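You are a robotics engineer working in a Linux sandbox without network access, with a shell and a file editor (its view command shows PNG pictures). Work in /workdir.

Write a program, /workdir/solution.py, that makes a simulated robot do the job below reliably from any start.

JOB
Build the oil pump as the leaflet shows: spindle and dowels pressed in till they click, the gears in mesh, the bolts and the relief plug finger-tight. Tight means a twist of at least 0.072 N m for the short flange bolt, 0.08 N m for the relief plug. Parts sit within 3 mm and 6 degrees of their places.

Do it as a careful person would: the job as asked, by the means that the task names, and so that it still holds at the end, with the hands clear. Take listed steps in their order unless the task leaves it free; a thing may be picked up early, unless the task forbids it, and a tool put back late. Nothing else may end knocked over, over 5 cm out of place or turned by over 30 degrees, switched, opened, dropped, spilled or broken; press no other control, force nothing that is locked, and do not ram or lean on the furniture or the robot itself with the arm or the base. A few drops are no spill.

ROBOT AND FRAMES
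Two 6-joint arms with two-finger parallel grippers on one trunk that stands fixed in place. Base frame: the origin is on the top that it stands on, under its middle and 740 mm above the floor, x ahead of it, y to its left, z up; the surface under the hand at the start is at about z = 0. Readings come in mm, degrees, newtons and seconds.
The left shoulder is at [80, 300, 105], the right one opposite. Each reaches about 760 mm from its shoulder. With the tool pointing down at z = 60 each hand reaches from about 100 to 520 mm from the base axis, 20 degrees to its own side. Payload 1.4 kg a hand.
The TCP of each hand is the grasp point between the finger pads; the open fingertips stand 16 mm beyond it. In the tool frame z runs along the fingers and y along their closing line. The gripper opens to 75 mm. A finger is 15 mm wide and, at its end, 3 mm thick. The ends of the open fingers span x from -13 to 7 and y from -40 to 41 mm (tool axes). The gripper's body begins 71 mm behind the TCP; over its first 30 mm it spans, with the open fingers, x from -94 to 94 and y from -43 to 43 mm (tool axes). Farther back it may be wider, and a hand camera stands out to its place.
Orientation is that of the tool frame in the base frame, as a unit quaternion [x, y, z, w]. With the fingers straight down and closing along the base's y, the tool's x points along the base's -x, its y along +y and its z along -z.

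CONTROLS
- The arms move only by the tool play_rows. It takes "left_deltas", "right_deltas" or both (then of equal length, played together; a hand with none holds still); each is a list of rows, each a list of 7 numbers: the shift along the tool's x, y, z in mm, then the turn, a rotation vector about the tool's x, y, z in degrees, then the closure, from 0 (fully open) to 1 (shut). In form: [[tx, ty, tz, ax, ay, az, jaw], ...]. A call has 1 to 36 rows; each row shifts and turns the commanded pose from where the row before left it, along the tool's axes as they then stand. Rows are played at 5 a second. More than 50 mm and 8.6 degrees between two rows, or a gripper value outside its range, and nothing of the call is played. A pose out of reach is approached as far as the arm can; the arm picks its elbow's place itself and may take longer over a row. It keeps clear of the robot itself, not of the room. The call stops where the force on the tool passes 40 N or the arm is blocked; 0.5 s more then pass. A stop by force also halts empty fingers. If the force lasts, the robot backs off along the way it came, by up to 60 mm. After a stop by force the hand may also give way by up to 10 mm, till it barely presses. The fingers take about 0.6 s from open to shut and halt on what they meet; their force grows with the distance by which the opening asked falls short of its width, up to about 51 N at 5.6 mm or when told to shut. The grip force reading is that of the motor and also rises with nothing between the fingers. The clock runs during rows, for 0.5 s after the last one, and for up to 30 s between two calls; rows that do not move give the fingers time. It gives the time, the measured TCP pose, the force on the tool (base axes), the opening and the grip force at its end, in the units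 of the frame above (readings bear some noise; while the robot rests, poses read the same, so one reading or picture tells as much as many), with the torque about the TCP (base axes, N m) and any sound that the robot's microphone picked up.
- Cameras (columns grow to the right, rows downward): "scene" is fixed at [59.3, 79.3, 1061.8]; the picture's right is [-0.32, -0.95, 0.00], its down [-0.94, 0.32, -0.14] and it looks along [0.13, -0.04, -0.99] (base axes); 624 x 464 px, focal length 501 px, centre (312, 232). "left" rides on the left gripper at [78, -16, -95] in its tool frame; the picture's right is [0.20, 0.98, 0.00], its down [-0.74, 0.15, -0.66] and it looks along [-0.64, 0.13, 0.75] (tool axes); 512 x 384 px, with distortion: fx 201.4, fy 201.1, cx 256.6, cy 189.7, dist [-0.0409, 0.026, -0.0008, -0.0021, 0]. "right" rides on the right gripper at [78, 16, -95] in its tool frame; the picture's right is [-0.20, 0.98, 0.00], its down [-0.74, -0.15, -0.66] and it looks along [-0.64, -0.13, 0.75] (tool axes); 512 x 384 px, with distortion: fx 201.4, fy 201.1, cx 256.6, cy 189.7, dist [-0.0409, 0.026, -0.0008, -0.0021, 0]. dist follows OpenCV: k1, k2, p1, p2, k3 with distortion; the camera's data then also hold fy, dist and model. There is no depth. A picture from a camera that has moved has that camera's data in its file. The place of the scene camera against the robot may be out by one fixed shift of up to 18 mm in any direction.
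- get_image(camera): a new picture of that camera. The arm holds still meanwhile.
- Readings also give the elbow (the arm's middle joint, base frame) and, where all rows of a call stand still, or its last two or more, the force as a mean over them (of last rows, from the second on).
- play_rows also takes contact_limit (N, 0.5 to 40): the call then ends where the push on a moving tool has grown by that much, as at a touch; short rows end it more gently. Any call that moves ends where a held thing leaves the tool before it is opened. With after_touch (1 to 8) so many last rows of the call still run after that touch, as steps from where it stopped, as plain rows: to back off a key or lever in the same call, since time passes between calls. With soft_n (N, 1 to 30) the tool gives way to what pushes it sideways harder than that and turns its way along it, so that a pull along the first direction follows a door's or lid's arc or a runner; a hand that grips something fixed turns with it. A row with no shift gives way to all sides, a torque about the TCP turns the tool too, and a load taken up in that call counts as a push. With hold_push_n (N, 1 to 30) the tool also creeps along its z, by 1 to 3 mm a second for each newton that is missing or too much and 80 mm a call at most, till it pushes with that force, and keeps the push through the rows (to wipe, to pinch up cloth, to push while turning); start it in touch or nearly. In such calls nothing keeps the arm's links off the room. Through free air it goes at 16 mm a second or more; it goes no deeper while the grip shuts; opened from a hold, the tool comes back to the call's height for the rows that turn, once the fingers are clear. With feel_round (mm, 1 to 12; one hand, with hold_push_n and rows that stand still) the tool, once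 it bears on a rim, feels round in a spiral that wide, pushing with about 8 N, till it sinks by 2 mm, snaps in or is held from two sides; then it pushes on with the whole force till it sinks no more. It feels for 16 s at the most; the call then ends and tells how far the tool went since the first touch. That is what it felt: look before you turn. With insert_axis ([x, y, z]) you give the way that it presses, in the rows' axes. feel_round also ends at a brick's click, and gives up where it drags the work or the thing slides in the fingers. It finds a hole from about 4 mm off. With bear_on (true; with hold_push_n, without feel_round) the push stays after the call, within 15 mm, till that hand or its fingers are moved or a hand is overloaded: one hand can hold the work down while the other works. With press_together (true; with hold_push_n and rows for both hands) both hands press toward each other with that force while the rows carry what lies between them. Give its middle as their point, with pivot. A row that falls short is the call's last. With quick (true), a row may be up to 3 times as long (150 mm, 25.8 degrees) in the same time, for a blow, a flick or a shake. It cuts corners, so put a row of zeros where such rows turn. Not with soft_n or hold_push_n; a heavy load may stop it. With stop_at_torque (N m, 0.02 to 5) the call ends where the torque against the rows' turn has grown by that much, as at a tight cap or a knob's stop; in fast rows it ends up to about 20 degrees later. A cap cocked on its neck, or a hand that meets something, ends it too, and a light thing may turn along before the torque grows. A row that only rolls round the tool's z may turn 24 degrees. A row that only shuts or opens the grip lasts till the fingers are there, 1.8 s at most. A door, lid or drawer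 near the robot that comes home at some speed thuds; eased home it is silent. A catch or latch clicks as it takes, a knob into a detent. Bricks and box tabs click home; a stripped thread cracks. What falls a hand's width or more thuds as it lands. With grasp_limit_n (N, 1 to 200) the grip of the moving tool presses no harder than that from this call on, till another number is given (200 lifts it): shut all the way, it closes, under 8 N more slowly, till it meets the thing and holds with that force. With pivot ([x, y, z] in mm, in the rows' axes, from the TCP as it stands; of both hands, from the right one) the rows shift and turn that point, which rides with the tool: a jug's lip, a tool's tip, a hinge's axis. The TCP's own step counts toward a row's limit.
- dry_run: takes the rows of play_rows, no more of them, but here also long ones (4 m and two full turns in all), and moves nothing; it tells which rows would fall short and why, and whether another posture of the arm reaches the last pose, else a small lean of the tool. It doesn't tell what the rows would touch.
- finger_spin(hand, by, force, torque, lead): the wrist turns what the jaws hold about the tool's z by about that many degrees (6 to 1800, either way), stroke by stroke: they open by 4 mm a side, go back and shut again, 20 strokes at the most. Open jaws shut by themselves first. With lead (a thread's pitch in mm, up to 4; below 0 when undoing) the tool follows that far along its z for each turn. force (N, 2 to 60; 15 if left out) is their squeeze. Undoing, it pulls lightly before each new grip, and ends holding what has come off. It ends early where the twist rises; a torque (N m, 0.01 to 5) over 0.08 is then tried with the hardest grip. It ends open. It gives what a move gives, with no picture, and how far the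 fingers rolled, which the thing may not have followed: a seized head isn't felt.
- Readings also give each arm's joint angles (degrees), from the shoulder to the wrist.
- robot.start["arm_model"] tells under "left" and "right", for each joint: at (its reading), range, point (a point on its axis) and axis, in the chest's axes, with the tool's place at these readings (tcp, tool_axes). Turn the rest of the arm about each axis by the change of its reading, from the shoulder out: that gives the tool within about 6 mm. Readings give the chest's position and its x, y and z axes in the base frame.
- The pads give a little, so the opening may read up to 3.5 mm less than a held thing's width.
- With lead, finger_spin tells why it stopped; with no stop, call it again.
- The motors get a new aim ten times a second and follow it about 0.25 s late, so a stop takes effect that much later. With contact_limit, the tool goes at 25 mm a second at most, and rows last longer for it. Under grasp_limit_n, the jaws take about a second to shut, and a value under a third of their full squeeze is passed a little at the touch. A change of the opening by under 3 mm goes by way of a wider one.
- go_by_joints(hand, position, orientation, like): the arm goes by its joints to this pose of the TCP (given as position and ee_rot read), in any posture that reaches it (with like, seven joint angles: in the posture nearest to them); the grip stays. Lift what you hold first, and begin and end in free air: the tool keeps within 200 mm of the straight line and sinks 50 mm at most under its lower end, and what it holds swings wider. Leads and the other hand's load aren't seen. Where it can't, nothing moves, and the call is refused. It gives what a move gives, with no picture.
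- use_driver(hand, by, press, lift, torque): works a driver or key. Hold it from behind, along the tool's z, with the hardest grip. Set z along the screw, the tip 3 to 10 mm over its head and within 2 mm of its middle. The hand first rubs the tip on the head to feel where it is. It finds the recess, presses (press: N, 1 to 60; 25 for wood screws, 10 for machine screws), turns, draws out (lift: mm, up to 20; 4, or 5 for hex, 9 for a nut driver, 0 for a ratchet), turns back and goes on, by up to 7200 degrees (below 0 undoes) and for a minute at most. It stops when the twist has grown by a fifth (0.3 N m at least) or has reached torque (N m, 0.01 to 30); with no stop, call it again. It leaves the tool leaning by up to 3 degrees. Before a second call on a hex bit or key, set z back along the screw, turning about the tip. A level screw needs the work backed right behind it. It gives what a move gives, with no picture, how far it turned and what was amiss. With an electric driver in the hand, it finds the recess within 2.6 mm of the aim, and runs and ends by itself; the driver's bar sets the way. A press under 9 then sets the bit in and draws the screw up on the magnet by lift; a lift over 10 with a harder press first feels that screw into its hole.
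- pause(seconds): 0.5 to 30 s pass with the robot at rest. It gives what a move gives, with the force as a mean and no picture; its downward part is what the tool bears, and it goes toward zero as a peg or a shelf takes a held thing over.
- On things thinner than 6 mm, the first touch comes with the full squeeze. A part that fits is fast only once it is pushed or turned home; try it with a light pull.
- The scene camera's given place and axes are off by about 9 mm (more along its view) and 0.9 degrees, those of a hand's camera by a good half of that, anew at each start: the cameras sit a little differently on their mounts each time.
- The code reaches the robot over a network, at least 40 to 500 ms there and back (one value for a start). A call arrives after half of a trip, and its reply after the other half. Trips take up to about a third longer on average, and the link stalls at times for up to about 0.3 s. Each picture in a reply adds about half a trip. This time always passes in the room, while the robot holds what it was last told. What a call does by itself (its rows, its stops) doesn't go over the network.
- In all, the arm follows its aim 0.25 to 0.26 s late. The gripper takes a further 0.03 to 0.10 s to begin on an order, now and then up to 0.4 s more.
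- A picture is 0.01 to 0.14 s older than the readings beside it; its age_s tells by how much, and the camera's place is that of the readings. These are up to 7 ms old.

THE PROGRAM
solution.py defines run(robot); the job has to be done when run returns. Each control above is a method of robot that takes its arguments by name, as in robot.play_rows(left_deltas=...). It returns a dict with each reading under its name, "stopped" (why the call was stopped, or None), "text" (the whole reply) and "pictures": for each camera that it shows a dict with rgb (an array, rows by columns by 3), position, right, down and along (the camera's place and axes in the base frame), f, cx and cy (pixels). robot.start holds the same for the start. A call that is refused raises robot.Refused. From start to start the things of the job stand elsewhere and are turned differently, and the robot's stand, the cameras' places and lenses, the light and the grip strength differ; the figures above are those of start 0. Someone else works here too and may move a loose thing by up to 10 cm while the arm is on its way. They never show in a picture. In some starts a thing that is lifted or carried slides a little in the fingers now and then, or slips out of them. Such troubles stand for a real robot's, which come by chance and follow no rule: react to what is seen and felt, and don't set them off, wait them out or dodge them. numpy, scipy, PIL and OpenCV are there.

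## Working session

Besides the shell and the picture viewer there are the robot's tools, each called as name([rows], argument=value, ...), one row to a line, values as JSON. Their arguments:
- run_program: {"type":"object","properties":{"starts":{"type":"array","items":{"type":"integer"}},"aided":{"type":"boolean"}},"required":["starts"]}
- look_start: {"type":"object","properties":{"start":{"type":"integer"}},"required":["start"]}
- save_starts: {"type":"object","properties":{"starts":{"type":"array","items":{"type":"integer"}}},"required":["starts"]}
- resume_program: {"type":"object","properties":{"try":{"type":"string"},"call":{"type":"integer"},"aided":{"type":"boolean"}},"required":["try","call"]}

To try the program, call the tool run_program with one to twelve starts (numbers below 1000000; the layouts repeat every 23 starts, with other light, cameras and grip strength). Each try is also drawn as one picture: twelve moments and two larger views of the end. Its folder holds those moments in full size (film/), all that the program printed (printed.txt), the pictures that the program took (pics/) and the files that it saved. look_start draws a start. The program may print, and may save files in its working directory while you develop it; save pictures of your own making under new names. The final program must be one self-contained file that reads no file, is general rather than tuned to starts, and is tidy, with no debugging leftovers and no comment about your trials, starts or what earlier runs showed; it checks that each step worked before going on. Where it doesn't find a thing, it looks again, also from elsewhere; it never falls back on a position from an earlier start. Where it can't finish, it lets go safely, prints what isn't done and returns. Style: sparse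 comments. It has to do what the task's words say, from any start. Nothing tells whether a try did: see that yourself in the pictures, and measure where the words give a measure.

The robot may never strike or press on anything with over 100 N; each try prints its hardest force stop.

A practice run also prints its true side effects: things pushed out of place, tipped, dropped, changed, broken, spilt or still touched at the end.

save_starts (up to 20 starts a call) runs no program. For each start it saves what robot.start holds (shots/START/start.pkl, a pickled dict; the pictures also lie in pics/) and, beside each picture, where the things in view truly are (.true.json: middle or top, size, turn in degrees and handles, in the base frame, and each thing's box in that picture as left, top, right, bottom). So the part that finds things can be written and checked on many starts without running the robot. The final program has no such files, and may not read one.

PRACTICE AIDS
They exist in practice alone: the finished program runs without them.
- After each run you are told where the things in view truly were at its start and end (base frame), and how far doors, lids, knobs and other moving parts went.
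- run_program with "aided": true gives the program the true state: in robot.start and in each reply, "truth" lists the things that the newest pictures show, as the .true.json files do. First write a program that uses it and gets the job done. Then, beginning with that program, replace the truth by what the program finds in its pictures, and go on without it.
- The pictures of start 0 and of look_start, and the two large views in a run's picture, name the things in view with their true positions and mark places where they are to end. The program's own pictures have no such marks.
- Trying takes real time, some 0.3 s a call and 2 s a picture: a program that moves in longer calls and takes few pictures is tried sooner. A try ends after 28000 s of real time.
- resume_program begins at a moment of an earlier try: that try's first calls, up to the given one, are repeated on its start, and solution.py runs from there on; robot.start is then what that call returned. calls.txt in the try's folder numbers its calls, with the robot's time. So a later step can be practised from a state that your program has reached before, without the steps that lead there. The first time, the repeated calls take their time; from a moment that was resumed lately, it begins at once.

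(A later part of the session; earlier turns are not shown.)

```bash
cd /workdir; cat src/h_bench.py
```

```text
# ------------------------------------------------------- what is on the bench

class Thing:
    """Its spot is replaced whenever it may have moved. The pose of a vague thing is no more than a guess."""

    def __init__(self, kind, pose, vague=False):
        self.kind, self.spot, self.vague = kind, Spot(pose), vague

    @property
    def pose(self):
        return self.spot.pose

    def middle(self):
        return self.kind.middle(self.pose)

    def tilt(self):
        return math.acos(np.clip(self.pose[2, 2], -1, 1))

    def yaw(self):
        return math.atan2(-self.pose[0, 1], self.pose[1, 1])


def mark_shows(view, kind, pose):
    """Above 0 if a pin's mark is where this pose has it, below 0 if it isn't, 0 if the picture can't tell."""
    facing, span, faint = (0.4, 0.5, 0) if kind is PLUNGER else (0.72, 2, 0.24)
    mark = kind.mark.moved(pose)
    rays = view.pose[:3, 3] - mark.points
    mark = mark[((unit(rays) * mark.normals).sum(1) > facing) & (length(rays) < 260) & view.sees(view.project(mark.points))]
    if not len(mark.points):
        return 0
    shifts = np.array(list(itertools.product(np.arange(-span, span + 0.1, 0.5), repeat=2)))[:, None]
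    on, *beside = (sample(view.cues, view.project(mark.points + s * mark.tangents) + shifts)[..., 0] for s in (0, 1, -1))
    return (on - np.maximum(*beside)).mean(1).max() - faint


def tell_ends(thing, views):
    kind, other = thing.kind, thing.pose @ frame(thing.kind.height * UP, np.diag([1.0, -1, -1]))
    if kind.mark and (kind is not PLUNGER or thing.tilt() > 1):
        if sum(mark_shows(view, kind, other) - mark_shows(view, kind, thing.pose) for view in views) > 0.05:
            thing.spot = Spot(other)


def shade(view, mask, points, value=0, grow=2):
    points = apply(inverse(view.pose), points)
    points = points[points[:, 2] > 0.42 * length(points[:, :2])]
    if len(points) > 2:
        paint(mask, view.pixels(points), value, grow)


def matlike(cues):
    dark, solid, yellow = np.moveaxis(cues, -1, 0)
    return 1 - np.clip(np.maximum(np.maximum(solid, dark - 0.15 + solid / 2) / 0.85, abs(yellow) / 0.35), 0, 1)


def inside_by(outline, place):
    return cv2.pointPolygonTest(outline, (float(place[0]), float(place[1])), True)


def stroke(angle, half):
    end = np.rint(half * np.array([math.cos(angle), math.sin(angle)])).astype(int)
    return cv2.line(np.zeros((2 * half + 1,) * 2, np.uint8), half - end, half + end, 1)


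def find_walls(view):
    """The mat's far edges as outward normals and offsets: the bench's back may rise there."""
    mat = (matlike(cv2.blur(view.cues, (5, 5))) > 0.6).astype(np.uint8)
    count, labels, stats, _ = cv2.connectedComponentsWithStats(cv2.morphologyEx(mat, cv2.MORPH_OPEN, np.ones((5, 5))))
    large = [k for k in range(1, count) if stats[k, cv2.CC_STAT_AREA] > 400]
    if not large:
        return []
    pixels = cv2.approxPolyDP(cv2.convexHull(np.argwhere(np.isin(labels, large))[:, ::-1]), 3, True)[:, 0].astype(float)
    corners, walls = view.on_plane(pixels, 0)[:, :2], []
    for k in range(len(corners)):
        normal = unit((corners[k] - corners[k - 1])[::-1] * [1, -1])
        normal *= np.sign(normal @ (corners[k] - corners.mean(0)))
        if normal[0] > 0.5 and length(corners[k] - corners[k - 1]) > 500 and view.sees((pixels[k] + pixels[k - 1]) / 2):
            walls.append((normal, max(normal @ corners[k] + 30, 620)))
    return walls


def best_match(views, edges, poses, gap):
    """The pose at which edges agree best with many pictures, comparing so far to each side of them."""
    scores, usual = np.zeros(len(poses)), edges.moved(poses[len(poses) // 2])
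    sides = np.array([[apply(pose, edges.points + s * edges.normals) for pose in poses] for s in (-gap, gap)])
    for view in views:
        inner, outer = view.project(sides)
        agree = np.clip(edge_contrast(sample(view.cues, inner), sample(view.cues, outer), edges.kinds), 0, 1)
        facing = ((view.pose[:3, 3] - usual.points) * usual.normals).sum(1) > 20
        scores += ((agree - 0.2) * view.sees(inner) * (facing | (edges.points[:, 2] > 0))).sum(1)
    return poses[scores.argmax()]


def fit_upright(views, edges, pose, span, turn):
    shifts, turns = np.linspace(-span, span, 17), np.unique(np.linspace(-turn, turn, 5))
    return best_match(views, edges, [pose @ frame((x, y, 0), rot_z(yaw)) for x in shifts for y in shifts for yaw in turns], span / 9)


class Bench:
    """Where things are, as far as the pictures have shown it."""

    CELL = 2.5
    GRID = ground_grid((-60, -720), (720, 720), CELL)
    BALL = unit(np.vstack([np.eye(3), -np.eye(3), box_corners([-1] * 3, [1] * 3)])) * 1.15
    SHEET = np.array([(x, y, z) for x in range(-215, 216, 43) for z in range(0, 271, 30) for y in (0.463 * z - 5, 193 - 0.26 * z)])

    def __init__(self, models):
        self.models, self.sightings, self.things, self.fitted = models, [], [], []
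        self.fixtures = [Thing(POLE, frame())] + [Thing(PLATE, frame(base)) for base in BASES.values()]
        self.leaflet, self.walls, self.mat = None, [], None
        self.clutter, self.from_clutter = np.zeros(self.GRID.shape[:2], np.uint8), None
        self.hints, self.letdowns, self.dropped_at = collections.defaultdict(list), [], None

    def all(self, kind):
        return [thing for thing in self.things if thing.kind is kind]

    def body(self):
        return self.all(BODY)[0]

    def missing(self, kind):
        return kind.count - len(self.all(kind)) - sum(other is kind for other, _ in self.fitted)

    def seat_of(self, kind):
        return next((seat for other, seat in self.fitted if other is kind), None)

    def lose(self, kind, place, dropped=False):
        self.hints[kind].append(place)
        if dropped:
            self.dropped_at = place

    def forget(self, thing):
        """Gives up a thing that wasn't as it seemed."""
        self.things.remove(thing)
        self.letdowns.append(thing.middle())
        self.lose(thing.kind, thing.middle())

    def put(self, kind, pose):
        tilt = min(np.multiply(kind.tilts + (180,), DEG), key=lambda each: abs(math.cos(each) - pose[2, 2]))
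        yaw = math.atan2(pose[1, 2], pose[0, 2]) if tilt else heading(pose)
        self.things.append(Thing(kind, kind.resting(kind.middle(pose) * [1, 1, 0], yaw, tilt)))

    def contents(self, without=None):
        items = [(thing.kind, thing.pose) for thing in self.things + self.fixtures if thing is not without]
        return items + [(kind, body.pose @ seat) for kind, seat in self.fitted for body in self.all(BODY) if body is not without]

    def slabs(self, without=None):
        return [slab for kind, pose in self.contents(without) for slab in (PLINTH if kind is PLATE else kind).slabs(pose)]

    def space_at(self, points, without=None):
        cells = (points - self.GRID[0, 0])[None, :, 1::-1] / self.CELL
        gaps = [slab_distance(points, self.slabs(without)), sample(self.from_clutter, cells)[0],
                [inside_by(self.mat, point) for point in points]]
        return np.min(gaps + ([] if self.leaflet is None else [leaflet_distance(points, self.leaflet)]), 0)

    def edges(self, kind):
        if kind is not BODY:
            return kind.edges
        lid = self.seat_of(COVER)
        edges = BODY.edges if lid is None else COVER.edges.moved(lid) + TOWER_BORE
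        for part, seat in self.fitted:
            if part in (BOLT, PLUG) or lid is None and part is not SPINDLE:
                edges = edges[length((edges.points - seat[:3, 3])[:, :2]) > part.box[:, 0].max() + 1]
        return edges

    def share_seen(self, view, thing, border=3):
        return view.sees(view.project(apply(thing.pose, self.edges(thing.kind).points)), border).mean()

    def prepare(self, view, without=None):
        """Gives a hand's picture its true pose and marks where it shows more than mat."""
        model = self.models[view.camera]
        view.pose = model.camera(view.joints)[0]
        view.free = np.ones_like(view.free)
        hide_gripper(view, model.mount)
        for hull in view.load.kind.hulls if view.load else ():
            paint(view.free, view.pixels(apply(inverse(model.mount) @ view.load.hold, hull)), 0, 4)
        view.plain = view.free.copy()
        hulls = [apply(pose, hull) for kind, pose in self.contents(without) for hull in kind.hulls]
        for hull in hulls + ([] if self.leaflet is None else [apply(self.leaflet, self.SHEET)]):
            shade(view, view.plain, hull)
        self.hide_arms(view)

    def hide_arms(self, view):
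        """Near the arms, all that hangs together with them in the picture counts as arm."""
        near, core = np.zeros((2, *view.free.shape), np.uint8)
        for side, joints in view.arms.items():
            spheres = np.vstack([arm_spheres(side, 40), (0, 18, 0, -5, 62)])
            spheres = spheres[(spheres[:, 4] > 15) & (spheres[:, 0] < (3 if side == view.camera else 7))]
            for centre, radius in zip(self.models[side].centres(self.models[side].true_joints(joints), spheres), spheres[:, 4]):
                shade(view, near, centre + radius * self.BALL, 1)
                shade(view, core, centre + 0.5 * min(radius, 45) * self.BALL, 1, 0)
        _, labels = cv2.connectedComponents(view.plain * (matlike(view.cues) < 0.6) * (abs(view.cues[..., 2]) < 0.25))
        arms = np.isin(labels, labels[(core > 0) & (labels > 0)]) | (np.bincount(labels.ravel()) > 2500)[labels] & (labels > 0)
        view.plain[near * cv2.dilate(arms.astype(np.uint8), np.ones((7, 7))) > 0] = 0

    def sight(self, view, thing, doubt, span):
        """A sighting of a large thing near where it is thought to be, or None."""
        edges, pose = self.edges(thing.kind), inverse(view.pose) @ thing.pose
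        if self.share_seen(view, thing) < 0.12 + doubt / 30 or length(pose[:3, 3]) > 480:
            return None
        bare = np.ones_like(view.free)
        for part, seat in self.fitted if thing.kind is BODY else ():
            for hull in (apply(seat, hull) for hull in part.hulls):
                if hull[:, 2].max() > 52:
                    paint(bare, view.pixels(apply(pose, np.maximum(hull, (-np.inf, -np.inf, 44)))), 0, 2)
        edges = edges[sample(bare, edges.in_picture(view, pose)[0][None])[0] > 0]
        pixels, normals = edges.in_picture(view, pose)
        spread = camera_spread(inverse(pose), doubt, doubt * DEG / 3)
        shift, _ = best_shift(view, pixels, normals, edges.kinds, span, 2)
        start = move_for_shift(view, pose, edges.points, shift, spread)
        move, information, found = fit_edges([(view, pose, edges)], spread, (7, 5, 4, 3, 2, 1.5), start)
        if found < (0.55 if thing.kind in (BODY, COVER) else 0.9):
            return None
        return Sighting(view, thing.spot, pose @ twist(move), information)

    def locate(self, view, thing, point=(0, 0, 0)):
        """Corrects a thing's place from a close picture. Gives its pose, with a point of it where that picture has it, or None."""
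        if thing.kind in SMALL:
            return self.locate_small(view, thing)
        trial = Thing(thing.kind, thing.pose)
        sighting = self.sight(view, trial, 3, 8)
        if sighting is None:
            trial.spot.pose, score = search(view, self.edges(thing.kind), thing.pose[:2, 3] - 125, thing.pose[:2, 3] + 125)
            sighting = self.sight(view, trial, 3, 8) if score > 0.5 else None
        if sighting is None:
            return None
        self.sightings.append(sighting)
        self.calibrate((30, 6, 4, 4))
        if sighting not in self.sightings:
            return None
        thing.spot, seen = trial.spot, self.models[view.camera].camera(view.joints)[0] @ sighting.pose
        return shifted(thing.pose, apply(seen, point) - apply(thing.pose, point))

    def locate_small(self, view, thing):
        kind, tilt = thing.kind, thing.tilt()
        self.prepare(view, thing)
        turns = np.arange(-2, 3) * kind.period / 5 if kind.period and not 0.1 < tilt < 3 else [0]
        starts = [(*(thing.middle()[:2] + shift), 12 * (thing.yaw() + turn))
                  for turn in turns for shift in itertools.product((0, -2.5, 2.5), repeat=2)]
        posed = functools.partial(resting_pose, kind, tilt, 0)
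        patch = Patch(view, thing.middle(), kind.radius + 22)
        numbers, score, most = fit_part(kind, [patch], posed, starts, [1.5, 1.5, 1.5])
        if score < 0.25 * most + 3 or length(numbers[:2] - thing.middle()[:2]) > 10:
            hidden = sample(view.plain, view.project(apply(thing.pose, kind.corners))[None]).mean() < 0.5
            return thing.pose if hidden and patch.compare(kind, thing.pose)[0] > -3 else None
        ray = unit(thing.middle() - view.pose[:3, 3])
        unsure = max(0, 1 - (ray[2] / 0.8) ** 2) * np.outer(unit(ray[:2]), unit(ray[:2]))  # a low view tells little of the distance
        numbers[:2] -= unsure @ (numbers[:2] - thing.middle()[:2])
        thing.spot = Spot(posed(numbers))
        tell_ends(thing, [view])
        return thing.pose

    def measure_load(self, view):
        """The load as it truly sits in the fingers. One picture can't tell a small lean from a shift."""
        (kind, hold, _), model, view = view.load, self.models[view.camera], copy.copy(view)
        view.free = np.ones_like(view.free)
        hide_gripper(view, model.mount, 2)
        tip, part = inverse(model.mount) @ frame(TIP), frame(-TIP) @ hold

        def fit(slide, lean, play):
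            spread = np.diag(np.square([0.3, 0.25, 0.3, 0.5 * DEG, play * DEG, (3 if kind.period == TOOTH else 0.5) * DEG]))
            spread[:3, :3] += np.outer(*[(1.2, 0, 1.2)] * 2)
            start = np.array([slide, 0, slide, 0, lean * DEG, 0])
            edges = Edges(kind.edges.points, kind.edges.normals, ANY) if kind is COVER else kind.silhouette(view, tip @ twist(start) @ part)
            move, _, found = fit_edges([(view, tip, edges.moved(part))], spread, (3, 2, 1.5, 1.5), start)
            return found - 0.02 * length(move[:3]) - 0.4 * abs(move[4]), move

        for leans, play in (((0, -7, 7), 2.5), ((0,), 0.25)):
            found, move = max((fit(slide, lean, play) for slide in (0, -1.5, 1.5, 3) for lean in leans), key=lambda each: each[0])
            if abs(move[4]) > 3.5 * DEG:
                break
        return Load(kind, frame(TIP) @ twist(move) @ part if found > 0.4 else hold)

    def read_teeth(self, view, kind):
        """Notes how a fitted gear's teeth stand. Tells whether they were seen."""
        seat, angles = self.seat_of(kind), np.arange(0, 360, 4) * DEG
        points = seat[:3, 3] * [1, 1, 0] + np.array([rot_z(angle) @ (radius, 0, 34) for radius in (14, 15, 16, 17) for angle in angles])
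        pixels = view.project(apply(self.body().pose, points))
        seen = view.sees(pixels)
        if seen.mean() < 0.4:
            return False
        light = -sample(view.cues, pixels[None])[0, seen, 0]
        wave = np.mean((light - light.mean()) * np.exp(9j * np.tile(angles, 4)[seen])) / (light.std() + 0.02)
        if abs(wave) > 0.25:
            seat[:3, :3] = rot_z(np.angle(-wave) / 9)
        return abs(wave) > 0.25

    def shows_plunger(self, view):
        pixels = view.project(apply(self.body().pose, ring(*TOWER_AXIS, 51, 4, ANY).points))
        return view.sees(pixels).all() and np.median(sample(view.cues, pixels[None])[0, :, 0]) > 0.5

    def shows_fitted(self, view, kind):
        if self.locate(view, self.body()) is None:
            return False
        return kind is COVER or (self.shows_plunger(view) if kind is PLUNGER else self.read_teeth(view, kind))

    def calibrate(self, rounds=(6, 4, 4)):
        if self.sightings:
            misfits = adjust(self.models, self.sightings, rounds)
            self.sightings = [s for s, misfit in zip(self.sightings, misfits) if misfit < 40]

    def find_large(self, kind, views):
        best, score = None, 0.74
        for view in sorted(views, key=lambda view: abs(view.pose[1, 3])):
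            if score < 0.88:
                middle = view.on_plane(view.centre - (0, 60), 0)[:2]
                best, score = max((best, score), search(view, self.edges(kind), middle - 240, middle + 240), key=lambda hit: hit[1])
        return best

    def find_leaflet(self, view):
        pose, score = search(view, leaflet_edges(), (300, -500), (750, 500), 4.0, np.arange(-160, -19, 1.5) * DEG)
        if score > 0.62:
            self.leaflet = pose

    def take_in(self, views):
        """Finds the large things in the first pictures and calibrates the arms on them."""
        for doubt, span, rounds in ((8, 40, (1000, 100, 20, 6, 4, 4)), (5, 20, (20, 6, 4, 4)), (3, 8, (6, 4, 4))):
            for view in views:
                self.prepare(view)
            for kind in LARGE:
                if self.missing(kind) and (pose := self.find_large(kind, views)) is not None:
                    self.things.append(Thing(kind, pose))
            large = [thing for thing in self.things if thing.kind in LARGE]
            for thing in large if self.sightings else ():
                thing.spot.pose = best_match(views, thing.kind.edges, [thing.pose, thing.pose @ HALF_TURN], 1.8)
            self.sightings = [s for view in views for thing in large if (s := self.sight(view, thing, doubt, span))]
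            self.calibrate(rounds)
            self.things = [thing for thing in self.things if any(s.spot is thing.spot for s in self.sightings)]
        for fixture in self.fixtures:
            fixture.spot.pose = fit_upright(views, fixture.kind.edges, fixture.pose, 20, 0)
        if self.leaflet is not None:
            for span, turn in ((96, 4 * DEG), (32, 2 * DEG), (12, 1 * DEG)):
                self.leaflet = fit_upright(views, leaflet_edges(), self.leaflet, span, turn)

    def strangeness(self, views, points):
        """For each point, the share of the pictures that show something unknown there, and their weight."""
        total = np.zeros(points.shape[:2] + (2,), np.float32)
        for view in views:
            mat, local = matlike(view.cues), apply(inverse(view.pose), points)
            telling = (view.plain > 0) | (mat > 0.6)
            weight = (local[..., 2] > 0.45 * length(local)) * (length(local) < 620) * (400 / length(local)) ** 2
            total += sample(np.dstack([telling * (1 - mat), telling]).astype(np.float32), view.pixels(local)) * weight[..., None]
        return total[..., 0] / (total[..., 1] + 0.1), total[..., 1]

    def map_mat(self, views):
        share, weight = self.strangeness(views, self.GRID + 5 * UP)
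        if self.mat is None:
            bare = cv2.erode(((share < 0.3) & (weight > 0.3)).astype(np.uint8), np.ones((9, 9)))
            self.mat = cv2.convexHull(self.GRID[bare > 0, :2].astype(np.float32))
        self.clutter[weight > 1] = share[weight > 1] > 0.6
        self.clutter[self.clutter > 0] = slab_distance(self.GRID[self.clutter > 0] + 5 * UP, self.slabs()) > 15
        clear = 1 - cv2.morphologyEx(self.clutter, cv2.MORPH_OPEN, np.ones((3, 3)))
        self.from_clutter = self.CELL * cv2.distanceTransform(clear, cv2.DIST_L2, 3)

    def unexplained(self, views, outline, level):
        """Places on a level surface where all pictures show something small that isn't known."""
        peaks = []
        for height in (5, 19, 37):
            share, _ = self.strangeness(views, self.GRID + (level + height) * UP)
            long = np.max([cv2.morphologyEx(share, cv2.MORPH_OPEN, stroke(k * 15 * DEG, 14)) for k in range(12)], 0)
            peaks.append(cv2.GaussianBlur(share - long, (0, 0), 0.8))
        peak = np.max(peaks, 0)
        labels, count = ndimage.label((peak > 0.3) & (peak > 0.7 * cv2.dilate(peak, np.ones((7, 7)))))
        places = [self.GRID[labels == k].mean(0) for k in 1 + np.argsort(ndimage.minimum(-peak, labels, range(1, count + 1)))]
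        return [place + level * UP for place in places if inside_by(outline, place) > 0 and self.could_rest(place + level * UP)]

    def could_rest(self, place):
        reach = min(length((place - base)[:2]) for base in BASES.values())
        return place[0] > -15 and reach < 625 and slab_distance(place + 6 * UP, self.slabs()) > 0.3

    def patches(self, views, place, radius, count=4):
        place = place + 15 * UP
        clear = [view for view in views if view.sees(view.project(place)) and length(view.pose[:3, 3] - place) < 620]
        around = place + 14 * self.BALL

        def worth(view):
            return sample(view.plain, view.project(around)[None]).mean() ** 2 / length(view.pose[:3, 3] - place)
        return [Patch(view, place, radius, 0.3 if len(views) == 1 else 0.5) for view in sorted(clear, key=worth)[-count:]]

    def identify(self, views, place, kinds):
        """The small part that explains the pictures round a place best, after its quality."""
        def merit(fit):
            return fit[1] * (1.3 if self.missing(fit[3]) else 1)

        patches, tries = self.patches(views, place, 58), []
        for kind in kinds:
            for tilt in np.multiply(kind.tilts, DEG):
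                yaws = np.arange(12) * 30 * DEG if 0 < tilt < 3 else np.arange(4) * kind.period / 4 if kind.period else [0]
                starts = [(*place[:2], 12 * yaw) for yaw in yaws]
                posed = functools.partial(resting_pose, kind, tilt, place[2])
                tries.append((*fit_part(kind, patches, posed, starts, [3, 3, 3], effort=20), kind, posed))
        fits = [(*fit_part(kind, patches, posed, [numbers + (0, 0, 12 * turn)], [3, 3, 3], effort=100), kind, posed)
                for numbers, _, _, kind, posed in sorted(tries, key=merit)[-5:]
                for turn in (0, math.pi)[:1 + (kind in (BOLT, DRIVE, PLUG) and abs(posed(numbers)[2, 2]) < 0.9)]]
        numbers, score, most, kind, posed = max(fits, key=merit)
        thing = Thing(kind, posed(numbers))
        tell_ends(thing, views)
        rays = [unit(patch.view.pose[:3, 3] - thing.middle()) for patch in patches if patch.compare(kind, thing.pose) @ (1, -0.2) > 1.5]
        thing.vague = all(length(a - b) < 0.2 for a, b in itertools.combinations(rays, 2))
        letdowns = sum(length((other - thing.middle())[:2]) < 20 for other in self.letdowns)
        return score / (most + 15) * (length(numbers[:2] - place[:2]) < 22) - 0.1 * letdowns, thing

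    def find_small(self, views, focus=None):
        """Adds the missing small parts. One that shows faintly or from a single side is only a hint for a closer look."""
        for view in views:
            self.prepare(view)
        self.map_mat(views)
        found = []
        for place in self.unexplained(views, self.mat, 0):
            if all(quality < 0.45 or length((thing.middle() - place)[:2]) > 12 for quality, thing in found):
                found.append(self.identify(views, place, [kind for kind in SMALL if self.missing(kind) or self.all(kind)]))
        for quality, thing in sorted(found, key=lambda hit: hit[1].vague - hit[0]):
            gears = [kind for kind in (IDLER, DRIVE) if self.missing(kind)]
            if quality > 0.5 and gears and thing.kind in {IDLER, DRIVE} - set(gears):
                quality, thing = self.identify(views, thing.middle() * [1, 1, 0], gears)
            if quality > 0.2 and self.missing(thing.kind) and self.could_rest(thing.middle() * [1, 1, 0]):
                in_focus = focus is not None and length((thing.middle() - focus)[:2]) < 30
                if quality > 0.3 and (in_focus or not thing.vague):
                    self.things.append(thing)
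                elif not in_focus and all(length(hint - thing.middle()) > 30 for hint in self.hints[thing.kind]):
                    self.hints[thing.kind].insert(0, thing.middle())
        for view in views:
            self.prepare(view)
        self.map_mat(views)

    def levelled(self, view):
        """A copy of a picture in which the bare tops of the large things look like the mat."""
        view, tops = copy.copy(view), np.zeros_like(view.free)
        pieces = [(apply(pose, hull), kind, pose, k) for kind, pose in self.contents() for k, hull in enumerate(kind.hulls)]
        for hull, kind, pose, k in sorted(pieces, key=lambda piece: piece[0][:, 2].max()):
            shade(view, tops, hull)
            if kind in LARGE and k == 0:
                rim, *marks = kind.top
                shade(view, tops, apply(pose, rim.points - 2.5 * rim.normals), 1 + LARGE.index(kind), 0)
                for mark in marks:
                    shade(view, tops, apply(pose, mark.points + mark.normals))
        view.cues, view.plain = view.cues.copy(), view.plain.copy()
        for label in np.unique(tops * view.free)[1:]:
            top = tops * view.free == label
            cues = view.cues[top] - np.median(view.cues[top], 0)
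            cues[:, 1] = np.clip(abs(cues[:, 0]) / 0.3 - 0.4, 0, 1)
            view.cues[top], view.plain[top] = cues, 1
        view.cues[view.plain == 0] = 0, 1, 0
        return view

    def find_stray(self, kind, views):
        """Looks for a small part on top of the large things."""
        views, found = [self.levelled(view) for view in views], []
        for rim in (apply(pose, other.top[0].points) for other, pose in self.contents() if other in LARGE):
            outline = cv2.convexHull(rim[:, :2].astype(np.float32))
            found += [self.identify(views, place, [kind]) for place in self.unexplained(views, outline, rim[0, 2] + 0.5)]
        quality, thing = max((hit for hit in found if not hit[1].vague), key=lambda hit: hit[0], default=(0, None))
        if quality > 0.25:
            self.things.append(Thing(kind, thing.pose, vague=True))

    def find_again(self, kind, views, focus):
        if kind in SMALL:
            self.find_small(views, focus)
        elif (pose := self.find_large(kind, views)) is not None:
            self.things.append(Thing(kind, best_match(views, self.edges(kind), [pose, pose @ HALF_TURN], 1.8)))

    def sight_small(self, views):
        """Adds the small parts to what the arms are calibrated on."""
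        for thing, view in itertools.product([thing for thing in self.things if thing.kind in SMALL], views):
            corners = view.project(apply(thing.pose, thing.kind.corners))
            if not view.sees(corners, 8).all() or length(view.pose[:3, 3] - thing.middle()) > 450:
                continue
            self.prepare(view, thing)
            if sample(view.plain, corners[None]).min() == 0:
                continue
            ray = thing.middle() - view.pose[:3, 3]
            across = np.linalg.svd(ray[None])[2][1:]
            numbers, score, most = fit_part(thing.kind, [Patch(view, thing.middle(), thing.kind.radius + 20)],
                                            lambda shift: shifted(thing.pose, shift @ across), [(0, 0)], [1.5, 1.5], effort=60)
            if score > 0.5 * most:
                slope = np.hstack([across @ thing.pose[:3, :3], np.cross(thing.kind.height / 2 * UP, across @ thing.pose[:3, :3])])
                pose = inverse(view.pose) @ shifted(thing.pose, numbers @ across)
                self.sightings.append(Sighting(view, thing.spot, pose, slope.T @ slope * (view.focal[0] / 0.3 / length(ray)) ** 2))
        self.calibrate()
```

```bash
cd /workdir; cat src/g_parts.py; cat tools/ds.py; cat exp/harness.py
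```

```text
# ------------------------------------------------------------------ things

MAT, STEEL, BLACK, GOLD, BLUE, COPPER, FLANK, MIRROR, FACE = range(9)


def circle(radius):
    angles = np.arange(0, 360, 20) * DEG
    return radius * np.column_stack([np.cos(angles), np.sin(angles)])


def hexagon(flats):
    angles = np.arange(30, 360, 60) * DEG
    return flats / math.sqrt(3) * np.column_stack([np.cos(angles), np.sin(angles)])


def gear_outline():
    half = np.array([[-11.0, 2.0, 0], [-15.3, 2.5, 0], [-19.2, 0.7, 0]])
    tooth = np.vstack([half, half[::-1] * [1, -1, 1]])
    return np.vstack([tooth @ rot_z(k * TOOTH).T for k in range(9)])[:, :2]


def oblong(half_x, half_y):
    return box_corners((-half_x, -half_y), (half_x, half_y))


def leaflet_edges():
    edges = Edges([(x, 0, 0) for x in range(-200, 201, 16)], [(0, -1, 0)] * 26, SOLID)
    for s, z in itertools.product((-1, 1), np.repeat([12, 39, 66, 99], 3)):
        edges += Edges([(s * 210, 0.463 * z, z)], [(s, 0, 0)], BRIGHT, [(0, 0.42, 0.907)])
    return edges


def holes(places, z, radius):
    return [ring(x, y, z, radius, DARK) for x, y in places]


def pocket(x, y):
    rim = ring(x, y, 34, 19.65, ANY, 2.5)
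    return rim[rim.points[:, 0] * np.sign(x) > 2]


def centre_dot(height):
    across = 3.2 * ring(0, 0, 0, 1, DARK).normals[:6]
    return Edges(0 * across + height * UP, 0 * across + UP, DARK, across)


def groove(height, radius):
    line = ring(0, 0, height, radius, DARK)
    return Edges(line.points, line.normals, DARK, 0 * line.points + 1.7 * UP)


class Kind:
    """A sort of thing: slices from its foot up, each with two heights, an outline and materials.

    The top of a large thing is given by its rim and the holes in it.
    The ends of a pin differ only by a dark mark, whose tangents lead off it."""

    def __init__(self, name, slices, count=1, period=None, tilts=(0,), top=(), mark=None):
        self.name, self.slices, self.count, self.period = name, slices, count, period
        self.tilts, self.top, self.mark = tilts, top, mark
        self.edges = sum(top[1:], top[0]) if top else None
        self.height = slices[-1][1]
        self.materials = {material for piece in slices for material in piece[3:]}
        self.hulls = [np.vstack([np.column_stack([outline, np.full(len(outline), z)]) for z in (low, high)])
                      for low, high, outline, *_ in slices]
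        self.corners = np.vstack(self.hulls)
        self.box = box_corners(self.corners.min(0), self.corners.max(0))
        self.radius = length(self.corners - self.height / 2 * UP).max()
        self.centre = np.average([hull.mean(0) for hull in self.hulls], 0, [np.ptp(hull, axis=0).prod() for hull in self.hulls])

    def middle(self, pose):
        return apply(pose, self.height / 2 * UP)

    def resting(self, place, yaw=0.0, tilt=0.0):
        """The pose with the middle over a place and the lowest point level with it."""
        pose = frame(rotation=rot_z(yaw) @ rot([0, tilt, 0])) @ frame(-self.height / 2 * UP)
        return shifted(pose, place - apply(pose, self.corners)[:, 2].min() * UP)

    def slabs(self, pose):
        slabs = []
        for hull in self.hulls:
            middle, half = hull.mean(0), np.ptp(hull, axis=0) / 2
            radius = length((hull - middle)[:, :2]).max()
            sizes = (*half, 5) if len(hull) == 8 else (radius, radius, half[2], radius)
            slabs.append((inverse(pose @ frame(middle)), sizes))
        return slabs

    def draw(self, labels, pixels, eye_height):
        ends = np.cumsum([2 * len(outline) for _, _, outline, _, _ in self.slices])[:-1]
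        pieces = zip(self.slices, np.split(np.rint(np.clip(pixels, -3000, 3000) * 8).astype(np.int32), ends))
        for (low, high, _, side, face), rims in sorted(pieces, key=lambda piece: -abs(piece[0][0] + piece[0][1] - 2 * eye_height)):
            under, over = np.split(rims, 2)
            convex = [rims[::6].copy(), *np.hstack([under.reshape(9, 6, 2), over.reshape(9, 6, 2)])] if len(over) == 54 else [rims]
            for points in convex:
                cv2.fillConvexPoly(labels, cv2.convexHull(points), side, shift=3)
            if not low < eye_height < high:
                cv2.fillPoly(labels, [over if eye_height > high else under], face, shift=3)

    def silhouette(self, view, pose):
        """Those rims of the slices that bound the part's picture; the pose leads into the camera's frame."""
        points, normals = [], []
        for rim in (half for hull in self.hulls for half in np.split(hull, 2)):
            for a, b in zip(rim, np.roll(rim, -1, 0)):
                count = math.ceil(length(b - a) / 1.3)
                points += [a + (b - a) * (k + 0.5) / count for k in range(count)]
                normals += [unit(np.cross(b - a, UP))] * count
        rims, drawn = Edges(points, normals, ANY), np.zeros(np.multiply(view.size[::-1], 4), np.uint8)
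        self.draw(drawn, 4 * view.pixels(apply(pose, self.corners)), inverse(pose)[2, 3])
        pixels, outwards = rims.in_picture(view, pose)
        return rims[sample(drawn, 4 * (pixels + np.array([0.45, 1.2, 2.2])[:, None, None] * outwards)).max(0) == 0]


TOOTH, FLAT = 40 * DEG, 60 * DEG
BOLT_HOLES, DOWEL_HOLES = [(-39, -20), (39, 20), (-39, 20), (39, -20)], [(-44.5, 0), (44.5, 0)]
IDLER_AXIS, DRIVE_AXIS, TOWER_AXIS = (-16, 0), (16, 0), (78, 0)

DOWEL = Kind("dowel", [(0, 1.2, circle(3.8), GOLD, GOLD), (1.2, 21.8, circle(5), GOLD, GOLD),
                       (21.8, 23, circle(3.8), GOLD, GOLD)], 2, tilts=(0, 90), mark=centre_dot(23))
SPINDLE = Kind("spindle", [(0, 1.2, circle(4.6), MIRROR, FACE), (1.2, 38.3, circle(6), MIRROR, FACE),
                           (38.3, 40, circle(4.4), STEEL, FACE)], tilts=(0, 90), mark=centre_dot(40))
IDLER = Kind("idler gear", [(0, 19.9, gear_outline(), FLANK, FACE), (19.9, 20, circle(6.2), FLANK, FLANK)],
             period=TOOTH, tilts=(0, 90))
DRIVE = Kind("drive gear", [(0, 10.3, circle(6), FLANK, FACE), (10.3, 30.3, gear_outline(), FLANK, FACE),
                            (30.3, 55.8, circle(6), MIRROR, FACE), (55.8, 56.5, circle(5), STEEL, FACE)],
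             period=TOOTH, tilts=(0, 90, 40, 116))
BOLT = Kind("bolt", [(0, 25, circle(4), BLACK, BLACK), (25, 27, circle(8.5), BLACK, BLACK),
                     (27, 36, hexagon(13), BLACK, BLACK)], 4, FLAT, (0, 80, 180))
PLUNGER = Kind("plunger", [(0, 17.3, circle(8), GOLD, GOLD), (17.3, 18, circle(7), GOLD, GOLD)],
               tilts=(0, 90), mark=groove(7, 8))
PLUG = Kind("relief plug", [(0, 15, circle(6), BLUE, BLUE), (15, 23, circle(8), MIRROR, STEEL),
                            (23, 24.5, circle(12), COPPER, COPPER), (24.5, 36.5, hexagon(19), STEEL, FACE)],
            period=FLAT, tilts=(0, 76, 180))
SMALL = DOWEL, SPINDLE, IDLER, DRIVE, BOLT, PLUNGER, PLUG

TOWER_BORE = ring(*TOWER_AXIS, 49.2, 8.5, DARK)
BODY = Kind("pump body", [(0, 34, oblong(54, 29)), (0, 30, oblong(12, 14) + (66, 0)), (0, 49.5, circle(15) + TOWER_AXIS)],
            top=[rounded_rim(54, 29, 34, 9, SOLID), *holes(BOLT_HOLES, 34, 4.15), *holes(DOWEL_HOLES, 34, 5.15),
                 pocket(*IDLER_AXIS), pocket(*DRIVE_AXIS), TOWER_BORE])
COVER = Kind("cover", [(0, 15, oblong(54, 29))], period=2 * math.pi,
             top=[rounded_rim(54, 29, 9.4, 9.4, SOLID), *holes(BOLT_HOLES, 14.4, 4.55), *holes(DOWEL_HOLES, 9.6, 5.2),
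                  ring(*IDLER_AXIS, 14.5, 6.2, BRASS), ring(*DRIVE_AXIS, 15.4, 9.9, DARK)])
BOLT_RACK = Kind("bolt holder", [(0, 22, oblong(72, 42))],
                 top=[rounded_rim(72, 42, 22, 5.5, BRIGHT), *holes([(48, 0)], 22, 8.45),
                      *holes([(-46, 23), (0, 23), (-46, -23), (0, -23)], 22, 4.35)])
PARTS_RACK = Kind("parts holder", [(0, 14, oblong(70, 46))],
                  top=[rounded_rim(70, 46, 14, 5.5, BRIGHT), *holes([(46, -25)], 14, 8.4),
                       *holes([(-46, 23), (46, 23)], 14, 6.35), *holes([(-46, -25), (0, -25)], 14, 5.35)])
LARGE = BODY, COVER, BOLT_RACK, PARTS_RACK

POLE = Kind("pole", [(0, 50, circle(51)), (50, 115, circle(47)), (115, 250, circle(29)), (250, 700, circle(29))],
            top=[ring(0, 0, 0, 48.5, SOLID, 3)])
PLATE = Kind("base plate", [(0, 3, oblong(38, 102))], top=[rounded_rim(36, 100, 2, 6, SOLID)])
PLINTH = Kind("room over a base plate", [(0, 55, oblong(34, 103))])


def evidence(cues):
    """For each material, from -1 to 1, how much more a pixel looks like it than like the mat."""
    dark, solid, yellow = np.moveaxis(cues, -1, 0)
    mat = ((solid < 0.25) & (dark < 0.55) & (abs(yellow) < 0.08)).astype(np.float32)
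    dark = dark - cv2.GaussianBlur(mat * dark, (0, 0), 7) / (cv2.GaussianBlur(mat, (0, 0), 7) + 0.02)
    tinted = 4 * np.maximum(abs(yellow) - 0.08, 0)
    black = (dark + 0.5 * np.minimum(solid, 1)) / 0.9 - tinted
    grey = np.minimum(solid / 0.95, 1) - np.maximum(solid - 1.15, 0) - tinted
    steel, copper = grey - 1.5 * np.maximum(dark - 0.3, 0), solid / 1.6 - tinted / 2
    amounts = [0 * dark + 0.5, steel, black, yellow / 0.46, -yellow / 0.34, copper, np.maximum(black, grey), steel, steel]
    return 2 * np.clip(amounts, 0, 1) - 1


class Patch:
    """The piece of a picture round a place, enlarged, to compare drawn parts with."""

    def __init__(self, view, place, radius, cell=0.3):
        self.view = view
        pixels = view.project(place + radius * np.vstack([np.eye(3), -np.eye(3), box_corners([-0.6] * 3, [0.6] * 3)]))
        self.low = np.clip(pixels.min(0), 0, np.subtract(view.size, 4)).astype(int)
        high = np.clip(pixels.max(0), self.low + 4, view.size).astype(int)
        cut = np.s_[self.low[1]:high[1], self.low[0]:high[0]]
        self.zoom = int(np.clip(round(length(place - view.pose[:3, 3]) / view.focal[0] / cell), 2, 4))
        gains = evidence(view.cues[cut])
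        telling = (view.plain[cut] > 0) | (gains[STEEL:FLANK].max(0) < -0.2) | (gains[[GOLD, BLUE]].max(0) > -0.2)
        self.free = cv2.resize(telling.astype(np.uint8), None, fx=self.zoom, fy=self.zoom, interpolation=cv2.INTER_NEAREST)
        self.gains = [cv2.resize(cv2.GaussianBlur(gain * telling, (0, 0), 0.6), None, fx=self.zoom, fy=self.zoom) for gain in gains]

    def compare(self, kind, pose):
        """The evidence for a part in this pose and the most that there could be, in pixels."""
        pixels = (self.view.project(apply(pose, kind.corners)) - self.low + 0.5) * self.zoom - 0.5
        low, high = (np.clip(bound, 0, self.free.shape[::-1]).astype(int) for bound in (pixels.min(0), pixels.max(0) + 2))
        if (high <= low).any():
            return np.zeros(2)
        cut = np.s_[low[1]:high[1], low[0]:high[0]]
        labels = np.zeros((high - low)[::-1], np.uint8)
        kind.draw(labels, pixels - low, (self.view.pose[:3, 3] - pose[:3, 3]) @ pose[:3, 2])
        labels *= self.free[cut]
        total, upright = np.zeros(2), pose[2, 2] ** 4
        weights = {FLANK: 0.55, MIRROR: 1 - upright, FACE: 0.2 + 0.8 * upright}  # steep steel mirrors the mat
        for material in kind.materials:
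            inside = labels == material
            total += weights.get(material, 1.0) * np.array([self.gains[material][cut][inside].sum(), np.count_nonzero(inside)])
        return total / self.zoom ** 2


def fit_part(kind, patches, posed, starts, steps, doubt=None, effort=150):
    """Tunes the numbers that posed turns into a pose; gives them, the evidence and its most."""
    def totals(numbers):
        return sum((patch.compare(kind, posed(numbers)) for patch in patches), np.zeros(2))

    def cost(numbers):
        return (doubt(numbers) if doubt else 0) - totals(numbers)[0]

    numbers = min(np.array(starts, float), key=cost)
    for size in (1.0, -0.3):
        simplex = numbers + size * np.vstack([np.zeros(len(steps)), np.diag(steps)])
        options = dict(initial_simplex=simplex, maxfev=effort // 2, xatol=0.02, fatol=0.2)
        numbers = optimize.minimize(cost, numbers, method="Nelder-Mead", options=options).x
    return numbers, *totals(numbers)


def resting_pose(kind, tilt, level, numbers):
    return kind.resting(np.array([numbers[0], numbers[1], level]), numbers[2] / 12, tilt)
# dataset access: index(run) -> list of dict(n, off, side, pose, truth, load); fetch(run,n) -> (J,v,arm); gauge(run) truth->my world
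exec(open('/workdir/tools/rp.py').read())
import re
TN={'oil pump body':BODY,'pump cover':COVER,'idler gear':IDLER,'drive gear':DRIVE,'relief plunger':PLUNGER,'idler spindle':SPINDLE,'dowel':DOWEL,'short flange bolt':BOLT,'relief plug':PLUG,'short bolt holder':BOLT_RACK,'pump parts holder':PARTS_RACK}
@functools.cache
def index(run):
    p=f'/tmp/ix_{run}.pkl'
    if not os.path.exists(p):
        f=open(f'/workdir/runs/{run}/looks.pkl','rb');out={}
        while True:
            off=f.tell()
            try: d=pickle.load(f)
            except EOFError: break
            q=d['picture'];out[d['n']]=dict(off=off,side=d['side'],truth=d['truth'] or [],pose=frame(q['position'],np.column_stack([q['right'],q['down'],q['along']])))
        pickle.dump(out,open(p,'wb'))
    return pickle.load(open(p,'rb'))
def fetch(run,n):
    f=open(f'/workdir/runs/{run}/looks.pkl','rb');f.seek(index(run)[n]['off']);J,v,a=restore(pickle.load(f));v.n=n;v.truth=index(run)[n]['truth'];return J,v,a
@functools.cache
def gauge(run):
    st=glob.glob(f'/workdir/runs/{run}/state_0_*')[0];B=_loads(open(st,'rb').read()).bench;n0=int(st.split('_')[-1])
    T={(t['name'],*t['centre']):t for n,d in index(run).items() if n<n0 for t in d['truth'] if t['name'] in TN};A=[];Q=[]
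    for t in T.values():
        for th in B.all(TN[t['name']]):
            q=apply(th.pose,[19.5,0,0])[:2] if th.kind is BODY else th.middle()[:2]
            if length(q-t['centre'][:2])<28: A.append(t['centre'][:2]);Q.append(q)
    A,Q=np.array(A),np.array(Q);a,b=A-A.mean(0),Q-Q.mean(0);th=np.arctan2((a[:,0]*b[:,1]-a[:,1]*b[:,0]).sum(),(a*b).sum())
    return frame([*Q.mean(0),0],rot_z(th))@frame([*-A.mean(0),0])
def crop(v,P,mm=45,size=150,items=(),text=''):
    c=v.project(P);h=max(8,mm*v.focal[0]/apply(inverse(v.pose),P)[2]);z=size/2/h
    im=cv2.warpAffine(np.ascontiguousarray(v.rgb[...,::-1]),np.array([[z,0,size/2-z*c[0]],[0,z,size/2-z*c[1]]]),(size,size),flags=cv2.INTER_CUBIC)
    for kind,pose,col in items:
        m=np.zeros((size,size),np.uint8);kind.draw(m,(v.project(apply(pose,kind.corners))-c)*z+size/2,(v.pose[:3,3]-pose[:3,3])@pose[:3,2])
        cv2.drawContours(im,cv2.findContours((m>0).astype(np.uint8),cv2.RETR_EXTERNAL,cv2.CHAIN_APPROX_NONE)[0],-1,col,1)
    cv2.putText(im,text or str(v.n),(2,11),0,.4,(0,0,255),1);return im
ALL=sorted(os.path.basename(p) for r in ('021','024','026','027','028','029') for p in glob.glob(f'/workdir/runs/{r}_*') if os.path.exists(p+'/looks.pkl'))
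def lying(kind,low=True):
    """(run, truth entry, [picture numbers sorted by distance])"""
    for run in ALL:
        seen={}
        for n,d in index(run).items():
            for t in d['truth']:
                if TN.get(t['name']) is kind and (t.get('tilt') or 0)>10 and (t['centre'][2]<21)==low:
                    c=apply(inverse(d['pose']),t['centre'])
                    key=next((k for k in seen if length(np.subtract(k,t['centre']))<2.5),tuple(t['centre']))
                    if c[2]>0 and abs(c[0]/c[2])<1.2 and abs(c[1]/c[2])<.9: seen.setdefault(key,(t,[]))[1].append((length(c),n))
        for t,ns in seen.values():
            if len(ns)>=2: yield run,t,[n for _,n in sorted(ns)]
if __name__=='__main__' and sys.argv[0].endswith('ds.py'):
    ims=[];per=int(sys.argv[2])
    for name in sys.argv[1].split(','):
      for run,t,ns in list(lying(globals()[name]))[:int(sys.argv[3])]:
        P=apply(gauge(run),t['centre']);row=[];rays=[]
        for n in ns:
            r=unit(index(run)[n]['pose'][:3,3]-P)
            if len(row)<per and all(length(r-q)>.3 for q in rays): rays.append(r);row.append(crop(fetch(run,n)[1],P,42,text=run[1:3]+'_'+run[9:]+' %d'%n))
        ims+=row+[np.zeros((9,9,3),np.uint8)]*(per-len(row))
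    sheet(ims,per*(9//per),'a')


# ================= practice harness (never part of the final program)
import pickle as _pk, io as _io, time as _time, traceback as _tb, builtins as _bi, os as _os, zlib as _zl
np.set_printoptions(precision=2, suppress=True, linewidth=170)
_G = globals()
_KINDS = {k.name: k for k in LARGE + SMALL + (POLE, PLATE)}
class _P(_pk.Pickler):
    def persistent_id(s, o):
        if isinstance(o, Kind): return ('k', o.name)
        if isinstance(o, type) and _G.get(o.__name__) is o and o.__module__ == Job.__module__: return ('c', o.__name__)
        if isinstance(o, (_Spy, View)): return ('n', 0)
class _U(_pk.Unpickler):
    def persistent_load(s, p): return _KINDS[p[1]] if p[0] == 'k' else _G[p[1]] if p[0] == 'c' else None
def _dumps(o):
    f = _io.BytesIO(); _P(f).dump(o); return _zl.compress(f.getvalue(), 1)
def _loads(b): return _U(_io.BytesIO(_zl.decompress(b))).load()
_SHORT = {'oil pump body': 'body', 'pump cover': 'cover', 'idler gear': 'idler', 'drive gear': 'drive', 'relief plunger': 'plunger', 'idler spindle': 'spindle', 'dowel': 'dowel', 'short flange bolt': 'bolt', 'relief plug': 'plug'}
class _Spy:
    def __init__(s, robot, n):
        s.robot, s.start, s.Refused, s.n, s.seen, s.truth = robot, robot.start, robot.Refused, n, {}, robot.start.get('truth')
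        s.note(robot.start); s.drop = None; s.random = np.random.default_rng(int(np.asarray(robot.start['pictures']['scene']['rgb']).sum()) if robot.start.get('pictures') and 'scene' in robot.start['pictures'] else n)
    def note(s, r):
        out = []
        for t in r.get('truth') or []:
            key = (t['name'], *t['centre'], t.get('yaw'), t.get('tilt'))
            if key not in s.seen:
                s.seen[key] = 1
                out.append('%s(%d,%d z%d..%d y%d t%d)' % (_SHORT.get(t['name'], t['name']), *t['centre'][:2], *t.get('foot_top_z', (0, 0)), t.get('yaw') or 0, t.get('tilt') or 0))
        s.truth = r.get('truth') or s.truth
        return ' '.join(out)
    def __getattr__(s, name):
        def call(**kw):
            k = 'left' if 'left_deltas' in kw else 'right'; arm = _JOB.rig.arms[k == 'right']
            if name == 'play_rows' and arm.load and s.drop is not None:
                s.drop -= 1
                if s.drop < 0:
                    s.drop = None; s.n += 1; jaw = max(0, 1 - (arm.width() + 7) / 75)
                    _log('  %d INJECTED DROP' % s.n, s.note(s.robot.play_rows(**{k + '_deltas': [[0] * 6 + [jaw]] * 3 + [[0] * 6 + [1]]})))
                    kw = {k + '_deltas': [[0] * 6 + [1]]}; r = s.robot.play_rows(**kw); s.n += 1
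                    _log('  %d AFTER' % s.n, s.note(r)); return {**r, 'stopped': 'the held thing left the tool'}
            r = getattr(s.robot, name)(**kw); s.n += 1
            if name == 'get_image':
                _log('  %d PIC %s' % (s.n, kw['camera']), s.note(r)); s.picture = r
            elif name == 'dry_run':
                if 'every row' not in r['text']: _log('  %d DRY' % s.n, r['text'][:170])
            else:
                k = 'left' if 'left_deltas' in kw else 'right'
                extra = [l for l in r['text'].split('\n') if not l.startswith(('left_', 'right_', 'time', 'chest', 'left joints', 'right joints', 'truth'))]
                arm = _JOB.rig.arms[k == 'right']; old = _JOB.rig.readings; _JOB.rig.readings = {**old, **r}
                tip, want = apply(arm.pose(), TIP), apply(arm.pose(arm.command), TIP); yaw = heading(arm.pose()) / DEG; _JOB.rig.readings = old
                _log('  %d %.0fs %s%d%s tip %.1f %.1f %.1f y%.0f miss %.1f %.1f %.1f F %.0f %.0f %.0f M%.2f w%.1f/%.0f' % (
                    s.n, r['time_s'], k[0].upper(), len(kw[k + '_deltas']), ''.join(o[0] for o in kw if 'deltas' not in o), *tip, yaw, *(tip - want),
                    *r[k + '_wrist_force'], r[k + '_wrist_torque'][2], r[k + '_gripper_width'], r[k + '_gripper_force']), *(['##', r['stopped'], extra] if extra or r['stopped'] else []), s.note(r))
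            return r
        return call
def _log(*a): _bi.print(*a, file=_OUT, flush=True)
def _brief(o):
    if isinstance(o, np.ndarray) and o.shape == (4, 4): return '<%.1f %.1f %.1f y%.1f t%.1f>' % (*o[:3, 3], heading(o) / DEG, math.acos(min(1, abs(o[2, 2]))) / DEG)
    if isinstance(o, Load): return ('hold' if o.attitude is None else 'PINCH') + '(%.1f %.1f %.1f s%.1f y%.1f)' % (*o.hold[:3, 3], slant(o.hold) / DEG, heading(o.hold) / DEG)
    if isinstance(o, (Step, Thing)): return o.kind.name + (_brief(o.pose) + '?' * getattr(o, 'vague', 0) if isinstance(o, Thing) else '')
    if isinstance(o, (Kind,)): return o.name
    if isinstance(o, Arm): return o.side
    if isinstance(o, View): return _brief(o.load) if o.load else ''
    if isinstance(o, (tuple, list)): return '[' + ' '.join(map(_brief, o[:6])) + ']'
    if isinstance(o, (float, np.floating)): return '%.2f' % o
    return str(o) if isinstance(o, (int, bool, np.bool_, str, type(None))) else ''
def _trace(c, *names):
    def wrap_(n, o):
        def g(self, *a, **k):
            t, args = _time.process_time(), ' '.join(map(_brief, a))
            if n in ('fit', 'take_head', 'set_down', 'pick_up', 'finish', 'insert', 'shift_body'): _log('>', n, args)
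            try: r = o(self, *a, **k)
            except Trouble as e:
                _log('!', n, args, type(e).__name__.upper(), e); raise
            if n not in ('fit', 'take_head', 'finish', 'insert'): _log(' .', n, args, '->', _brief(r), '(%.1fs)' % (_time.process_time() - t))
            return r
        return g
    for n in names: setattr(c, n, wrap_(n, getattr(c, n)))
def _state():
    rig = _JOB.rig; old = rig.readings; rig.readings = {k: v for k, v in old.items() if k != 'pictures'}
    b = _dumps(_JOB); rig.readings = old; return b
_run = run
def run(robot):
    global _OUT, _JOB, print
    _OUT = open('out.txt', 'w'); looks = open('looks.pkl', 'wb')
    def print(*a): _bi.print(*a); _log('PRINT', *a)
    resume = _G.get('RESUME')
    spy = _Spy(robot, int(resume.split('_')[-1]) if resume else 0)
    _trace(Job, 'fit', 'take_head', 'set_down', 'pick_up', 'choose_grasp', 'finish', 'confirm', 'insert', 'shift_body')
    _trace(Bench, *[n for n in ('locate', 'measure_load', 'read_teeth', 'shows_fitted', 'take_in', 'find_again', 'find_stray') if hasattr(Bench, n)])
    _trace(Descent, 'wiggle', 'tap', 'slide_in', 'press_in'); _trace(Screwing, 'run_down', 'tighten')
    Job.PATIENCE = _G.get('PATIENCE', Job.PATIENCE)
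    if _G.get('NOSCREW'):
        Screwing.run_down = lambda s: s.stroke(0, 22.5, 3, quick=True)
        Screwing.tighten = lambda s: s.arm.play([s.arm.aim(s.tool(s.yaw)), s.handling.release])
    init, insist, look, bearings = Job.__init__, Job.insist, Rig.look, Rig.get_bearings
    def init_(self, r):
        global _JOB
        init(self, r); _JOB = self
        if resume:
            self.__dict__.update(_loads(open(resume, 'rb').read()).__dict__)
            self.rig.robot, self.rig.readings = r, {**self.rig.readings, **r.start}
    def insist_(self, step):
        if self.done >= _G.get('UPTO', 99): raise Stuck('practice ends here')
        open('state_%d_%d' % (self.done, spy.n), 'wb').write(_state()); _log('=== STEP', self.done, step.kind.name, 'call', spy.n)
        if self.done in _G.get('SKIP', ()): return
        spy.drop = None
        if spy.random.random() < _G.get('DROPS', 0): spy.drop = int(spy.random.choice([1, 1, 2, 3, 3, 4, 5]))
        try: insist(self, step)
        except Stuck:
            if 'DROPS' not in _G: raise
            _log('PRINT GAVE UP', step.kind.name); self.finish()
        except Exception: _log('CRASH', _tb.format_exc()); raise
        if _G.get('BORE') and self.done in (5, 10):
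            try:
                self.draw_back(); rig = self.rig; place = apply(self.bench.body().pose, (*TOWER_AXIS, 0))
                for lean, z, yaw, arm in itertools.product((18, 10), (190, 210), np.arange(0, 360, 20) * DEG, rig.arms):
                    tool = hand_down((0, 0, 0), yaw, lean * DEG); tool = shifted(tool, place + z * UP - (tool @ arm.model.mount)[:3, 3])
                    q = arm.model.posture(tool, 0, 3)
                    if q is not None and rig.room(arm, 75).clearance(q) > 16 and apply(tool, TIP)[2] > 76:
                        rig.park(rig.other(arm)); rig.travel(arm, q); rig.look(arm); _log('BORE', self.done, spy.n); break
            except Trouble: pass
    def look_(self, arm):
        v = look(self, arm); p = dict(spy.picture['pictures'][arm.side]); p['rgb'] = cv2.imencode('.png', np.asarray(p['rgb'], np.uint8))[1]
        _pk.dump(dict(n=spy.n, side=arm.side, picture=p, truth=spy.picture.get('truth'), state=_state()), looks); looks.flush(); return v
    def bearings_(self):
        if not resume: bearings(self)
        _log('THINGS', ' '.join(_brief(t) for t in self.bench.things), 'MISSING', [k.name for k in SMALL + LARGE if self.bench.missing(k)])
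    Job.__init__, Job.insist, Rig.look, Rig.get_bearings = init_, insist_, look_, bearings_
    try: _run(spy)
    except Exception: _log('CRASH', _tb.format_exc()); _bi.print('CRASH', _tb.format_exc()[-300:])
```

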